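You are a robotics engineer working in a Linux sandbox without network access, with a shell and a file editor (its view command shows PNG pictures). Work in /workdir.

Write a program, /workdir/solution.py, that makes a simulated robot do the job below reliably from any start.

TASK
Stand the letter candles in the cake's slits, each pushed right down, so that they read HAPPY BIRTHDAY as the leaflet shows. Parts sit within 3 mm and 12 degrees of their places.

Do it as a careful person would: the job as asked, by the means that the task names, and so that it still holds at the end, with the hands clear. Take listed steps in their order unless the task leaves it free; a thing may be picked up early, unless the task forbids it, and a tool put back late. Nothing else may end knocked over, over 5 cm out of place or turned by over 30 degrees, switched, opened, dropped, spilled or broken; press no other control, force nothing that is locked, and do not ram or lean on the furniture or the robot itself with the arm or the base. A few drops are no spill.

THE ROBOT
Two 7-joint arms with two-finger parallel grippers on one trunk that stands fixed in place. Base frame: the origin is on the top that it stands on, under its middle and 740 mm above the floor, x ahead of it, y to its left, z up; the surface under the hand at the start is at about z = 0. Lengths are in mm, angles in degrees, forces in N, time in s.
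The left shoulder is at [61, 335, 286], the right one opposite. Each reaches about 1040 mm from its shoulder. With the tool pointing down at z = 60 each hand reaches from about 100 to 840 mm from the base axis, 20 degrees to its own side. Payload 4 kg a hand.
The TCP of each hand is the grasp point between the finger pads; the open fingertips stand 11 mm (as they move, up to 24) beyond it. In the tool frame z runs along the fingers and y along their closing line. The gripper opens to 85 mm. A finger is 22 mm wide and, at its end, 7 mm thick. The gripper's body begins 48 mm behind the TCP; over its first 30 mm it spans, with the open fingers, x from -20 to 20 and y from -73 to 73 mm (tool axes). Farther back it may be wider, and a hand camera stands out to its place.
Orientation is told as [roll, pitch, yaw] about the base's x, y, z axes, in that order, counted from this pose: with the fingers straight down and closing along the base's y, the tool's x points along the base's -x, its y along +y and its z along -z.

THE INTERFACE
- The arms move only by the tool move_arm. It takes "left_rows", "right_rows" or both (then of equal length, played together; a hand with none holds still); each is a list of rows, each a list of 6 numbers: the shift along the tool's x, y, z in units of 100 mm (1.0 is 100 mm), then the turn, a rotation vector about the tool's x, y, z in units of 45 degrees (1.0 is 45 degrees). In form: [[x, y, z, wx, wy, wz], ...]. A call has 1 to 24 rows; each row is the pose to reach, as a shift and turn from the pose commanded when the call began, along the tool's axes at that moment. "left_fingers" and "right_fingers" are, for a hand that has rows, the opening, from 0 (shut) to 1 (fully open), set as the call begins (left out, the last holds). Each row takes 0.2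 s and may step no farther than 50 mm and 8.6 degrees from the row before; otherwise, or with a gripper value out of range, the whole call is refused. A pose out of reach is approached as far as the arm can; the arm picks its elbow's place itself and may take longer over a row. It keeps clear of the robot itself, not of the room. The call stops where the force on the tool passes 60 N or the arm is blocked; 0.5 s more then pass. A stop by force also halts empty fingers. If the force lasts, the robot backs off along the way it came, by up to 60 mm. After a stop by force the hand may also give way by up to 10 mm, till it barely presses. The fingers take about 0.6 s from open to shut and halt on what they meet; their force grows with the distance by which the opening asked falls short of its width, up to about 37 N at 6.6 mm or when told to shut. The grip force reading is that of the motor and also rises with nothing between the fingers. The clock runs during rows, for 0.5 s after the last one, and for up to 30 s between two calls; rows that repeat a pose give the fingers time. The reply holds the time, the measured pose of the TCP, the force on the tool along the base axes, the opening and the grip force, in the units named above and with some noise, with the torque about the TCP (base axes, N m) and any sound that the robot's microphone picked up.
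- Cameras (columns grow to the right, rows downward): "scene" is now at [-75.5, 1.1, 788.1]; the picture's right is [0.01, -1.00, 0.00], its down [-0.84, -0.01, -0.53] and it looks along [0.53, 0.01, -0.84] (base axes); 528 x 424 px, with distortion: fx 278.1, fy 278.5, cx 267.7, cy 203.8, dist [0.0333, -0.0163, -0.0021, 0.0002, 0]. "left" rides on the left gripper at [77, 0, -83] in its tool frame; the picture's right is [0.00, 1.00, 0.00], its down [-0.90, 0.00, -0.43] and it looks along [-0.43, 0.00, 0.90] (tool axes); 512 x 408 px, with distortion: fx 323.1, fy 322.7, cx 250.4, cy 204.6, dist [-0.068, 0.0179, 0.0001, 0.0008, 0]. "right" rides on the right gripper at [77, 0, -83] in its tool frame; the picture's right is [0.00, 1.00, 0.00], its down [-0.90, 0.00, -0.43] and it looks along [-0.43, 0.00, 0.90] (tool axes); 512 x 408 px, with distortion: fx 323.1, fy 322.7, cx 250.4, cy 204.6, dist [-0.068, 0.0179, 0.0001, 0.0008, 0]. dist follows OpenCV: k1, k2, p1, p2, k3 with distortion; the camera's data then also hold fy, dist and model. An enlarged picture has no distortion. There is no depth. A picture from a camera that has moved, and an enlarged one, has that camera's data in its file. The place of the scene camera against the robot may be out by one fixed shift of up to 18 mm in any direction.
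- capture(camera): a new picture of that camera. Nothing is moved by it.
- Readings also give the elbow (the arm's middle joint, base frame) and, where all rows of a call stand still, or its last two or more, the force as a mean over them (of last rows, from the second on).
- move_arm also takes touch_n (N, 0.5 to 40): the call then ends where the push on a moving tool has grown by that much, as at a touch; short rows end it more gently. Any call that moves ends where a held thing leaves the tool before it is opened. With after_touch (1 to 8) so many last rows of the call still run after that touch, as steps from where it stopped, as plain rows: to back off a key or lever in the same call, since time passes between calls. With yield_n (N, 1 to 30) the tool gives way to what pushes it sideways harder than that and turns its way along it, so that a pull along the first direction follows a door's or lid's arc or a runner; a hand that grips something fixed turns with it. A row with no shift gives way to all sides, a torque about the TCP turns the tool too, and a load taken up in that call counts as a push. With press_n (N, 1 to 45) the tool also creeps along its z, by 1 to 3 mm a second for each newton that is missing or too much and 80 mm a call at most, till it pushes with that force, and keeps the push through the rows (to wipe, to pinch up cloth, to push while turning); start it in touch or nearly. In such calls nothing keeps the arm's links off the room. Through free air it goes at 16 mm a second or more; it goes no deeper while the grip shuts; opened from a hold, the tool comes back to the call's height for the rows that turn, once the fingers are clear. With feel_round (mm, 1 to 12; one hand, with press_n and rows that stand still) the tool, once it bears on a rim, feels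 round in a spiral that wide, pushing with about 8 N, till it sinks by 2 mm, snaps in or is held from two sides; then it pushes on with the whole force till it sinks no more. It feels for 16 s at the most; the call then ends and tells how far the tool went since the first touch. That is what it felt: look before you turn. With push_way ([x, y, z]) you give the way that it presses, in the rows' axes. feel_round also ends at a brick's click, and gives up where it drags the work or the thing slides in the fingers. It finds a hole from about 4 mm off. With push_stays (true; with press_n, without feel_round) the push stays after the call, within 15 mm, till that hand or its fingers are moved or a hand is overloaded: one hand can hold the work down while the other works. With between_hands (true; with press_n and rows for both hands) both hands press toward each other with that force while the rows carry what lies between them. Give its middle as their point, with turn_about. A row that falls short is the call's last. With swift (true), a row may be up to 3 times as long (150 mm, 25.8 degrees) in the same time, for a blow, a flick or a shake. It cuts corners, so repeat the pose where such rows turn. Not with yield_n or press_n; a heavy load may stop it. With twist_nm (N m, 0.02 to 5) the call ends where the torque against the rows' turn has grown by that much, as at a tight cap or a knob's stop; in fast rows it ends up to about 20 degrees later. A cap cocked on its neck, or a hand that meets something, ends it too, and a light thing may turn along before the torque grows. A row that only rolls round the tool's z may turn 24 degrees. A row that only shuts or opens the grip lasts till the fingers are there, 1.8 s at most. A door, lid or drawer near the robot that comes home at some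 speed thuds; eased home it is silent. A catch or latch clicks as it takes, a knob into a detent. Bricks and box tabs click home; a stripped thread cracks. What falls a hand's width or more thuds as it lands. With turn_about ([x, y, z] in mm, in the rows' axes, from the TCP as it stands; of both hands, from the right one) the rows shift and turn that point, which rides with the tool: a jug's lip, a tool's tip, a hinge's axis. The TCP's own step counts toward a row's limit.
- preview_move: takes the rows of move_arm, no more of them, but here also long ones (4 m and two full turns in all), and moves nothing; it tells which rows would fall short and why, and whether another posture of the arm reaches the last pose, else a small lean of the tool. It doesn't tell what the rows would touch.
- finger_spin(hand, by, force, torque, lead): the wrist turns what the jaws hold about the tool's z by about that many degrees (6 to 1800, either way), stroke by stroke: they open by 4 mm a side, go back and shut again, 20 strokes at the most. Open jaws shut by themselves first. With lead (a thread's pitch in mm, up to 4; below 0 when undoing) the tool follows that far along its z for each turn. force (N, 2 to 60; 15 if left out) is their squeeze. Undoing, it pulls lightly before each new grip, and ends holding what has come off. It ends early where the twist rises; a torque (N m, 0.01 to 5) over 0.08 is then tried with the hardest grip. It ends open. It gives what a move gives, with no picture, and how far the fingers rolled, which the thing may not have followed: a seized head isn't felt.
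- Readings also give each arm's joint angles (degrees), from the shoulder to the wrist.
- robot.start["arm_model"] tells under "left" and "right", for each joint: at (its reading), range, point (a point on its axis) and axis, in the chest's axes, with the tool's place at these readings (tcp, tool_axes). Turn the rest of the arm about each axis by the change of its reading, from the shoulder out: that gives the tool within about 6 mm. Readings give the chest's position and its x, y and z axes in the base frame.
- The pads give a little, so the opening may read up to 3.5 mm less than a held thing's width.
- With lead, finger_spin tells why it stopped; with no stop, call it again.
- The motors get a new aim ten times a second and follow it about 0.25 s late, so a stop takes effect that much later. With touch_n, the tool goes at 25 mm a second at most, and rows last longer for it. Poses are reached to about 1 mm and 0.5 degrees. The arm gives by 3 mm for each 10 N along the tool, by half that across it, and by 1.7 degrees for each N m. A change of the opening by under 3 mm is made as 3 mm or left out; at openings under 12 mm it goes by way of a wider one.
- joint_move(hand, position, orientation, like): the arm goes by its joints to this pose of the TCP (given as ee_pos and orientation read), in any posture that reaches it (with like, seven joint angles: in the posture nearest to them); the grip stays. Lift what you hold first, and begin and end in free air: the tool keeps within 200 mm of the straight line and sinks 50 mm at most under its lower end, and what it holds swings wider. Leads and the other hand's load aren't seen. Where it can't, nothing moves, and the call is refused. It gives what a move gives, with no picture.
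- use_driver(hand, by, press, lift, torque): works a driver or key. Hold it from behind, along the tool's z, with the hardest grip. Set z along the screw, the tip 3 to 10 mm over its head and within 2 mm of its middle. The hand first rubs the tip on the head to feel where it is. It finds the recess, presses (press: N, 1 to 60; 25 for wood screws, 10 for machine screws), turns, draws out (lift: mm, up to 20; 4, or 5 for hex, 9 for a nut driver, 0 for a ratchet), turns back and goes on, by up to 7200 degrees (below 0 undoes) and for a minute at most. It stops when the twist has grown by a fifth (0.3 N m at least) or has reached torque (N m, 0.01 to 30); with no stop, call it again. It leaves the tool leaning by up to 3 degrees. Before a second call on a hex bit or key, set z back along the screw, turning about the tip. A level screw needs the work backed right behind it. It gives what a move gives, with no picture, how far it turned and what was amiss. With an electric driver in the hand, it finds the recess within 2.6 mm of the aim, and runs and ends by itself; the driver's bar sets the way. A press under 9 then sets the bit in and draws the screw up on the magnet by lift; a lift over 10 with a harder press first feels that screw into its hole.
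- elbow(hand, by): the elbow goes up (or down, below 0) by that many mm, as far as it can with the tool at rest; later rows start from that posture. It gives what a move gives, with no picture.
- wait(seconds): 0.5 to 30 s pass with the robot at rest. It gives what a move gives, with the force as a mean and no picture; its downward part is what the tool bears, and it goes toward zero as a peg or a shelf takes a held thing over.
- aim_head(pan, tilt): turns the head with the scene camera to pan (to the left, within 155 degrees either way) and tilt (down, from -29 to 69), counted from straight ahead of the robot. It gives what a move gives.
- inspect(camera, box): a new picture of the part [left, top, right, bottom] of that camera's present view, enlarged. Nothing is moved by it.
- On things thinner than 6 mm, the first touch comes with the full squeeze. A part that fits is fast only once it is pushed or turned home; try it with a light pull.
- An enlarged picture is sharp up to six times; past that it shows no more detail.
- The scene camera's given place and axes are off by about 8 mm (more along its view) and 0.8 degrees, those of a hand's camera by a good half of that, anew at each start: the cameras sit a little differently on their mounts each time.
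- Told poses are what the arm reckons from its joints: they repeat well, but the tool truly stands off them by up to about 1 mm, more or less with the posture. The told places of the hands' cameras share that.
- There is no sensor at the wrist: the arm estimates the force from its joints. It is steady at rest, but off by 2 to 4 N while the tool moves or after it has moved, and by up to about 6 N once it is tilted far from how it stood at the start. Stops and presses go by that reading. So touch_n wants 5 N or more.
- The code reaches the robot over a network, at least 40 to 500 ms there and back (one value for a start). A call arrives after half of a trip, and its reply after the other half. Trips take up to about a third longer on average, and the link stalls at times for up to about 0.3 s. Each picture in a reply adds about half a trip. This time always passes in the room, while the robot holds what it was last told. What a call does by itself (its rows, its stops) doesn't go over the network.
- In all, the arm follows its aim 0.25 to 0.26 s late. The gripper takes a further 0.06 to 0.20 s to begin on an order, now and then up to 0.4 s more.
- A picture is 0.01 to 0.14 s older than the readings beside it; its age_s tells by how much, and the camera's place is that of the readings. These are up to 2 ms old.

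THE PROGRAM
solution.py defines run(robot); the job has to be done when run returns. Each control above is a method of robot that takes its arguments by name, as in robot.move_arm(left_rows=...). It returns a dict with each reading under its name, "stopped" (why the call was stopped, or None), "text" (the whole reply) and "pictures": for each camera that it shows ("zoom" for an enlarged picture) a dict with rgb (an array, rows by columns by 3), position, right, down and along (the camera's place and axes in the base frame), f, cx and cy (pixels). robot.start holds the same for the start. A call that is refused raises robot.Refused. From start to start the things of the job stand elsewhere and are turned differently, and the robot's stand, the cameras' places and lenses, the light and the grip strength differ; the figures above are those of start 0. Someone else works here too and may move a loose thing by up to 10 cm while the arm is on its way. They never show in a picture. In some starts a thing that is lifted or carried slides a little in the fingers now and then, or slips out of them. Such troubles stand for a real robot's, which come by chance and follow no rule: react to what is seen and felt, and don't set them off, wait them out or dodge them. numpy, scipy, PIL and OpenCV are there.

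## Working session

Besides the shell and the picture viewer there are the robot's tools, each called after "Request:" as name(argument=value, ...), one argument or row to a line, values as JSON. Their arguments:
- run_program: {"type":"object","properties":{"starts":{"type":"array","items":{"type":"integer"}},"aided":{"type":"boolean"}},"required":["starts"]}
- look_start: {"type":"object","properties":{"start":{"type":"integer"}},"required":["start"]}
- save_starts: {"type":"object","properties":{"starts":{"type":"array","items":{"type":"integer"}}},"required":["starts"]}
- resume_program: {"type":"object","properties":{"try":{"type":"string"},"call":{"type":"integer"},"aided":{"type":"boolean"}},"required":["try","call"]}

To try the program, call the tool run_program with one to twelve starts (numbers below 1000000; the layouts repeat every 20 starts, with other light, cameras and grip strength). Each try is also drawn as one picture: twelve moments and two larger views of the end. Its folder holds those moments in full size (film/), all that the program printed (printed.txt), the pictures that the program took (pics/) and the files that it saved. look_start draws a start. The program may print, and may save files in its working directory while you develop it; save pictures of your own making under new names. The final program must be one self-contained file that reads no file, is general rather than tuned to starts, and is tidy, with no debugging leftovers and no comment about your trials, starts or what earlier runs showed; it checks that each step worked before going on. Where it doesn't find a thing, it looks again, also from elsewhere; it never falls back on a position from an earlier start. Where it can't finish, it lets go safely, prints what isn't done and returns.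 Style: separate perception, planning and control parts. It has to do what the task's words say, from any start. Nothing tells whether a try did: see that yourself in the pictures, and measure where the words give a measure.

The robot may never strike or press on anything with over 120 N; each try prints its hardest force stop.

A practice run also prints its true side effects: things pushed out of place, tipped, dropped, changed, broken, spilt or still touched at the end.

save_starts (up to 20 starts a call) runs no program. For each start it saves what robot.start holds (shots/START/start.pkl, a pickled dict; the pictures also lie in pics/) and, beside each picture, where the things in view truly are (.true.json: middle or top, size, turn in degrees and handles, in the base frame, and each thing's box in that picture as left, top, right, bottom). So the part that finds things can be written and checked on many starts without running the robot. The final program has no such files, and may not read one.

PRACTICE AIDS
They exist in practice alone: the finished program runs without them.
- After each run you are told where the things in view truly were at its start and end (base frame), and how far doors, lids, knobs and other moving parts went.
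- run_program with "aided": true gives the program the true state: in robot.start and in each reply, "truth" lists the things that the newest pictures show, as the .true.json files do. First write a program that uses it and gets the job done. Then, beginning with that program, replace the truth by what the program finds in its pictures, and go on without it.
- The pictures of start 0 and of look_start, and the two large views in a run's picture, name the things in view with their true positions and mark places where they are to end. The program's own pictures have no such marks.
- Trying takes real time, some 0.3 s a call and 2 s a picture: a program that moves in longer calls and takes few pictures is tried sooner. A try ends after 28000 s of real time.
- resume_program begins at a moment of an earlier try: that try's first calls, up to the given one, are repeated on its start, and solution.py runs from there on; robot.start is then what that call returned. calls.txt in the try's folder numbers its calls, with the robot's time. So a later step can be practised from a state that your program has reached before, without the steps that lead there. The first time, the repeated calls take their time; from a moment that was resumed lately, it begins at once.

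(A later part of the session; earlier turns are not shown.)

Request:
run_program(
  starts=[312,308],
)

```text
start 312: the program ran to its end; ended at 600 s after 393 calls; force stops 0; side effects: none; picture: runs/027_start312/film.png
truly, at the start (base frame, mm): birthday cake middle [335.0, -27.0, 34.0], turned -102.0 degrees; red letter candle middle [336.0, 360.0, 34.0], turned -87.0 degrees; yellow letter candle middle [338.0, 317.0, 34.0], turned -87.0 degrees; pink letter candle middle [341.0, 272.0, 34.0], turned -87.0 degrees; green letter candle middle [344.0, 229.0, 34.0], turned -87.0 degrees; red letter candle middle [256.0, 356.0, 34.0], turned -87.0 degrees; blue letter candle middle [259.0, 312.0, 34.0], turned -87.0 degrees; orange letter candle middle [261.0, 268.0, 34.0], turned -87.0 degrees; yellow letter candle middle [310.0, -276.0, 34.0], turned -74.0 degrees; white letter candle middle [322.0, -318.0, 34.0], turned -74.0 degrees; purple letter candle middle [334.0, -361.0, 34.0], turned -74.0 degrees; orange letter candle middle [346.0, -403.0, 34.0], turned -74.0 degrees; teal letter candle middle [233.0, -298.0, 34.0], turned -74.0 degrees; green letter candle middle [245.0, -340.0, 34.0], turned -74.0 degrees; icing leaflet middle [587.0, -253.0, 133.0], turned -90.0 degrees; candle leaflet middle [587.0, 207.0, 133.0], turned -90.0 degrees
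truly, at the end (base frame, mm): birthday cake middle [335.0, -28.0, 34.0], turned -101.0 degrees; red letter candle middle [378.0, 25.0, 70.0], turned -102.0 degrees; yellow letter candle middle [366.0, -34.0, 70.0], turned -102.0 degrees; pink letter candle middle [312.0, 22.0, 70.0], turned -101.0 degrees; green letter candle middle [354.0, -93.0, 70.0], turned -101.0 degrees; red letter candle middle [300.0, -36.0, 70.0], turned -102.0 degrees; blue letter candle middle [324.0, 82.0, 70.0], turned -102.0 degrees; orange letter candle middle [288.0, -95.0, 70.0], turned -101.0 degrees; yellow letter candle middle [360.0, -63.0, 70.0], turned -101.0 degrees; white letter candle middle [294.0, -66.0, 70.0], turned -101.0 degrees; purple letter candle middle [318.0, 52.0, 70.0], turned -101.0 degrees; orange letter candle middle [372.0, -5.0, 70.0], turned -102.0 degrees; teal letter candle middle [306.0, -7.0, 70.0], turned -101.0 degrees; green letter candle middle [282.0, -125.0, 70.0], turned -101.0 degrees; teal t-shirt middle [379.0, -655.0, 35.0], its own corners (two of the hem, then the upper outer ends) [[460.0, -659.0, 2.0], [384.0, -678.0, 1.0], [363.0, -556.0, 1.0], [440.0, -728.0, 3.0]], the middle of its top edge [287.0, -602.0, 2.0], 17% lying open; red tea towel middle [317.0, 496.0, 23.0], its own corners [[200.0, 566.0, 35.0], [225.0, 414.0, 53.0], [419.0, 424.0, 39.0], [436.0, 561.0, 16.0]], 21% lying open
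187 Looking again: the candle was wedged in its hole.
393 All candles are seated: HAPPY BIRTHDAY.

start 308: the program ran to its end; ended at 629 s after 366 calls; force stops 0; side effects: none; picture: runs/027_start308/film.png
truly, at the start (base frame, mm): birthday cake middle [256.0, -73.0, 34.0], turned -73.0 degrees; red letter candle middle [288.0, 293.0, 34.0], turned -90.0 degrees; yellow letter candle middle [288.0, 249.0, 34.0], turned -90.0 degrees; pink letter candle middle [288.0, 205.0, 34.0], turned -90.0 degrees; green letter candle middle [288.0, 161.0, 34.0], turned -90.0 degrees; red letter candle middle [208.0, 293.0, 34.0], turned -90.0 degrees; blue letter candle middle [208.0, 249.0, 34.0], turned -90.0 degrees; orange letter candle middle [208.0, 205.0, 34.0], turned -90.0 degrees; yellow letter candle middle [265.0, -319.0, 34.0], turned -87.0 degrees; white letter candle middle [268.0, -363.0, 34.0], turned -87.0 degrees; purple letter candle middle [270.0, -407.0, 34.0], turned -87.0 degrees; orange letter candle middle [273.0, -451.0, 34.0], turned -87.0 degrees; teal letter candle middle [185.0, -324.0, 34.0], turned -87.0 degrees; green letter candle middle [188.0, -368.0, 34.0], turned -87.0 degrees; icing leaflet middle [537.0, -303.0, 133.0], turned -90.0 degrees; candle leaflet middle [517.0, 145.0, 133.0], turned -91.0 degrees
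truly, at the end (base frame, mm): birthday cake middle [257.0, -73.0, 34.0], turned -73.0 degrees; red letter candle middle [269.0, -6.0, 69.0], turned -73.0 degrees; yellow letter candle middle [287.0, -63.0, 69.0], turned -73.0 degrees; pink letter candle middle [213.0, -40.0, 69.0], turned -73.0 degrees; green letter candle middle [305.0, -121.0, 69.0], turned -73.0 degrees; red letter candle middle [231.0, -97.0, 69.0], turned -73.0 degrees; blue letter candle middle [195.0, 18.0, 69.0], turned -73.0 degrees; orange letter candle middle [248.0, -154.0, 69.0], turned -73.0 degrees; yellow letter candle middle [296.0, -92.0, 69.0], turned -73.0 degrees; white letter candle middle [239.0, -126.0, 69.0], turned -73.0 degrees; purple letter candle middle [204.0, -11.0, 69.0], turned -73.0 degrees; orange letter candle middle [278.0, -35.0, 69.0], turned -73.0 degrees; teal letter candle middle [222.0, -68.0, 69.0], turned -73.0 degrees; green letter candle middle [257.0, -183.0, 69.0], turned -73.0 degrees; teal t-shirt middle [329.0, -705.0, 35.0], its own corners (two of the hem, then the upper outer ends) [[410.0, -709.0, 2.0], [334.0, -728.0, 1.0], [313.0, -607.0, 1.0], [390.0, -778.0, 3.0]], the middle of its top edge [237.0, -652.0, 2.0], 17% lying open; red tea towel middle [267.0, 446.0, 23.0], its own corners [[150.0, 516.0, 35.0], [175.0, 364.0, 53.0], [369.0, 374.0, 39.0], [386.0, 511.0, 16.0]], 21% lying open
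366 All candles are seated: HAPPY BIRTHDAY.
```

```bash
cd /workdir; grep -nE -B4 "lowered to" runs/027_start308/log.txt | grep -vE "^--" | sed -E 's/J\[[^]]*\]//' | cut -c1-200; grep -B12 "wedged" runs/027_start312/log.txt | sed -E 's/J\[[^]]*\]//' | cut -c1-170
```

```text
66-63 move_arm right t=127.2 [278.0, -37.6, 121.8] [0.0, -10.1, 106.9]  F[0.6, -0.8, 0.3] g=8.2 
67-64 move_arm right t=132.1 [278.4, -37.5, 111.3] [0.0, -10.1, 106.9]  F[0.5, -1.0, -1.0] g=8.2 
68-65 move_arm right t=134.7 [278.5, -37.4, 99.6] [0.0, -10.1, 106.9]  F[1.3, -1.2, 0.0] g=8.2 
69-66 move_arm right t=138.2 [278.5, -37.2, 96.2] [0.0, -10.1, 106.9]  F[0.9, -1.6, 0.9] g=8.2 stopped in row 12 (right hand): the force on the tool changed by as much as was asked; the commanded pose
70:   lowered to [-0.2 -0.1 -0.2  0.   0.1 -0.1] fingers 0.0 -0.2
90-86 move_arm right t=166.0 [269.1, -8.4, 121.7] [-0.1, 5.1, -73.1]  F[1.6, -1.8, -0.3] g=8.2 
91-87 move_arm right t=170.8 [269.3, -8.8, 111.0] [-0.1, 5.1, -73.1]  F[-0.4, -0.3, -1.1] g=8.2 
92-88 move_arm right t=173.5 [269.7, -8.5, 98.9] [0.3, 4.9, -73.0]  F[-0.4, -1.2, -1.2] g=8.2 
93-89 move_arm right t=176.6 [269.5, -8.5, 96.4] [0.3, 4.9, -73.0]  F[0.0, 0.0, 3.0] g=8.2 
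94:   lowered to [-0.  -0.1 -0.1  0.3 -0.1 -0.1] fingers 0.38 0.55
114-109 move_arm right t=208.4 [304.4, -123.3, 121.9] [-0.1, -9.5, 107.2]  F[1.3, -0.7, -0.9] g=8.2 
115-110 move_arm right t=213.2 [304.8, -123.2, 111.9] [-0.2, -10.0, 106.7]  F[0.5, 0.3, -1.7] g=8.2 
116-111 move_arm right t=215.9 [304.7, -123.1, 99.6] [-0.2, -9.9, 106.8]  F[0.1, 0.4, -1.4] g=8.2 
117-112 move_arm right t=218.9 [305.3, -123.4, 96.8] [0.1, -9.7, 107.1]  F[-0.6, -1.6, 5.0] g=8.2 
118:   lowered to [-0.2  0.2  0.2 -0.1 -0.   0.1] fingers 0.08 -0.1
138-132 move_arm right t=246.4 [286.9, -64.7, 121.1] [0.1, 5.1, -72.9]  F[2.2, 0.2, -0.8] g=8.2 
139-133 move_arm right t=251.3 [286.7, -64.9, 111.6] [0.1, 5.1, -72.9]  F[1.4, -0.8, -1.7] g=8.2 
140-134 move_arm right t=253.9 [287.4, -64.9, 98.6] [0.1, 5.0, -72.9]  F[1.0, -2.1, -0.5] g=8.2 
141-135 move_arm right t=256.8 [287.3, -65.0, 96.2] [0.1, 5.0, -72.9]  F[1.0, -2.6, 1.0] g=8.2 stopped in row 11 (right hand): the force on the tool changed by as much as was asked; the commanded pose
142:   lowered to [-0.  -0.2 -0.1  0.1 -0.   0.1] fingers 0.38 0.95
166-159 move_arm left t=292.2 [296.1, -91.6, 121.8] [0.0, 4.8, 107.1]  F[-0.5, -0.6, 0.5] g=8.2 
167-160 move_arm left t=297.1 [296.2, -91.8, 111.3] [0.0, 4.8, 107.1]  F[1.0, -1.6, 1.0] g=8.2 
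168-161 move_arm left t=299.7 [296.1, -92.2, 98.8] [0.0, 4.8, 107.1]  F[0.3, -0.2, 1.2] g=8.2 
169-162 move_arm left t=302.8 [296.4, -92.0, 96.1] [0.0, 4.8, 107.1]  F[1.3, -0.6, 1.6] g=8.2 
170:   lowered to [ 0.3  0.7 -0.5 -0.   0.1  0. ] fingers 0.45 0.35
190-182 move_arm left t=324.7 [214.1, -42.2, 121.4] [0.2, -9.8, 107.4]  F[-0.3, -0.4, -0.2] g=8.2 
191-183 move_arm left t=329.6 [214.0, -43.1, 110.9] [0.2, -9.9, 106.9]  F[0.3, 0.2, 1.0] g=8.2 
192-184 move_arm left t=332.2 [213.9, -43.0, 99.5] [0.2, -9.8, 107.0]  F[0.9, 0.1, 1.6] g=8.2 
193-185 move_arm left t=335.5 [213.9, -43.1, 96.0] [0.1, -9.9, 107.0]  F[-0.2, -0.7, 2.7] g=8.2 
194:   lowered to [ 0.4  0.6 -0.6 -0.1 -0.1 -0. ] fingers 0.58 0.6
216-207 move_arm right t=370.5 [204.7, -14.5, 122.0] [-0.1, -14.7, 107.0]  F[2.8, -0.1, -0.9] g=8.2 
217-208 move_arm right t=375.3 [205.0, -14.2, 112.3] [0.0, -14.7, 107.0]  F[0.4, -1.3, -1.3] g=8.2 
218-209 move_arm right t=378.0 [204.3, -13.9, 99.3] [-0.2, -15.1, 107.0]  F[1.7, -0.6, -0.6] g=8.2 
219-210 move_arm right t=381.0 [204.6, -14.2, 96.9] [-0.2, -15.1, 107.1]  F[0.4, -0.8, 4.0] g=8.2 
220:   lowered to [-0.   0.1 -0.2  0.2  0.2  0.1] fingers 0.15 -0.2
240-230 move_arm right t=408.5 [196.1, 13.8, 122.2] [0.0, 15.1, -72.7]  F[0.7, -0.8, -0.9] g=8.2 
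241-231 move_arm right t=413.3 [196.0, 14.1, 112.3] [0.0, 15.1, -72.7]  F[-0.3, -2.2, -0.4] g=8.2 
242-232 move_arm right t=415.9 [196.7, 13.8, 102.9] [0.0, 15.2, -73.2]  F[-0.5, -2.0, 6.4] g=8.2 
243-233 move_arm right t=417.1 [196.4, 14.0, 104.1] [0.0, 15.2, -73.2]  F[0.3, -2.1, 3.9] g=8.2 stopped in row 2 (right hand): the force on the tool changed by as much as was asked; the commanded pose
244:   lowered to [-0.2  0.1  7.   0.   0.3 -0.3] fingers 0.38 0.9
268-257 move_arm left t=454.7 [239.0, -123.9, 122.1] [-0.1, 15.2, 106.8]  F[0.5, 0.4, 0.8] g=8.2 
269-258 move_arm left t=459.6 [239.1, -123.2, 110.9] [0.1, 15.1, 107.2]  F[-0.2, -0.9, 0.9] g=8.2 
270-259 move_arm left t=462.2 [239.3, -123.4, 98.9] [0.1, 15.1, 107.2]  F[1.4, -1.0, 1.8] g=8.2 
271-260 move_arm left t=465.3 [239.4, -123.4, 96.2] [0.1, 15.1, 107.2]  F[0.6, -0.7, 1.2] g=8.2 
272:   lowered to [ 0.2  0.8 -0.5 -0.1 -0.   0.1] fingers 0.52 0.2
292-280 move_arm left t=486.5 [221.0, -63.6, 122.1] [0.1, 25.1, 107.2]  F[-0.5, -1.8, 0.2] g=8.2 
293-281 move_arm left t=491.3 [221.4, -63.9, 111.0] [0.1, 25.1, 107.2]  F[0.5, -0.6, 1.0] g=8.2 
294-282 move_arm left t=494.0 [221.3, -63.5, 98.8] [0.1, 25.1, 107.2]  F[0.6, -0.8, 0.3] g=8.2 
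295-283 move_arm left t=497.0 [221.0, -63.9, 96.0] [0.1, 25.1, 107.2]  F[-0.7, -0.4, 0.7] g=8.2 
296:   lowered to [ 0.1  0.3 -0.6 -0.1 -0.1  0.1] fingers 0.52 0.35
320-307 move_arm right t=534.5 [230.9, -99.1, 122.1] [-0.2, 10.1, -72.9]  F[-0.4, 0.2, -1.1] g=8.2 
321-308 move_arm right t=539.4 [230.4, -99.7, 111.6] [-0.2, 10.1, -72.9]  F[0.6, -0.6, -1.3] g=8.2 
322-309 move_arm right t=542.0 [230.9, -99.7, 99.7] [-0.2, 10.1, -72.9]  F[1.8, -1.1, 0.3] g=8.2 
323-310 move_arm right t=543.4 [231.0, -99.5, 98.9] [-0.1, 10.1, -72.9]  F[1.7, -1.5, -0.4] g=8.2 stopped in row 4 (right hand): the force on the tool changed by as much as was asked; the commanded po
324:   lowered to [ 0.2 -0.3  1.9 -0.1 -0.   0. ] fingers 0.65 0.9
344-330 move_arm right t=567.1 [247.5, -154.6, 121.5] [0.0, -0.3, -72.9]  F[1.5, -1.2, -1.4] g=8.2 
345-331 move_arm right t=571.9 [247.7, -155.0, 112.0] [0.0, -0.3, -72.9]  F[0.3, -2.2, -0.7] g=8.2 
346-332 move_arm right t=574.6 [248.0, -154.9, 98.7] [0.0, -0.3, -72.9]  F[-0.7, -1.4, -2.6] g=8.2 
347-333 move_arm right t=577.6 [247.9, -154.8, 95.8] [0.0, -0.3, -72.9]  F[1.3, -0.8, -1.2] g=8.2 
348:   lowered to [-0.  -0.5 -0.7  0.  -0.2  0.1] fingers 0.8 1.1
369-354 move_arm right t=605.2 [257.9, -190.5, 121.0] [0.1, 35.1, -72.8]  F[-0.8, -0.3, -1.1] g=8.2 
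370-355 move_arm right t=610.0 [258.0, -190.5, 110.8] [0.1, 35.2, -72.8]  F[-0.4, -0.1, -1.4] g=8.2 
371-356 move_arm right t=612.7 [258.6, -190.3, 98.9] [0.1, 35.1, -72.8]  F[1.0, -0.8, 0.3] g=8.2 
372-357 move_arm right t=616.0 [258.7, -190.3, 95.4] [0.1, 35.1, -72.8]  F[-0.3, -0.2, 1.5] g=8.2 stopped in row 12 (right hand): the force on the tool changed by as much as was asked; the commanded p
373:   lowered to [ 0.  -0.4 -0.6  0.1  0.   0. ] fingers 0.88 1.2
175 joint_move left t=268.9 [349.8, 110.9, 190.6] [-1.1, -0.4, 85.2]  F[-1.1, 0.4, 0.0] g=22.5 
176 joint_move left t=270.7 [340.0, 262.1, 180.1] [0.1, -5.0, 91.8]  F[0.9, -0.8, -0.5] g=22.5 
   @177 fit_standing R q=0.94 (339.0,272.1,27.8 y-86.5) moved [ 1.  -1.2  1.5]
178 move_arm left t=272.2 [339.2, 271.1, 98.3] [-0.1, -5.0, 93.5]  F[-0.2, 0.1, 0.7] g=26.4 
   @179 fit_standing R q=0.94 (338.9,272.2,27.8 y-86.5) moved [-0.1 -0.1  0. ]
180 move_arm left t=274.4 [339.3, 270.6, 60.0] [-0.1, -5.0, 93.5]  F[-0.4, 0.2, 3.9] g=26.4 
181 move_arm left t=275.8 [339.2, 270.6, 60.2] [-0.1, -5.0, 93.5]  F[-0.3, 0.1, 4.0] g=8.1 
182 move_arm left t=277.0 [339.2, 270.8, 74.6] [-0.1, -5.0, 93.5]  F[-2.1, 1.1, -0.4] g=8.1 
184 move_arm left t=278.2 [339.0, 271.1, 90.4] [-0.1, -5.0, 93.5]  F[-1.6, 0.3, -1.0] g=8.1 
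185 move_arm left t=283.6 [339.3, 271.0, 60.4] [-0.1, -5.0, 93.5]  F[0.8, 2.5, 1.2] g=8.1 
186 move_arm left t=284.7 [339.3, 271.0, 60.3] [-0.1, -5.0, 93.5]  F[0.7, 2.5, 0.0] g=22.5 
187 move_arm left t=285.9 [339.1, 270.9, 99.1] [-0.1, -5.0, 93.5]  F[-1.0, 1.1, 0.7] g=22.5 
PRINT Looking again: the candle was wedged in its hole.
```

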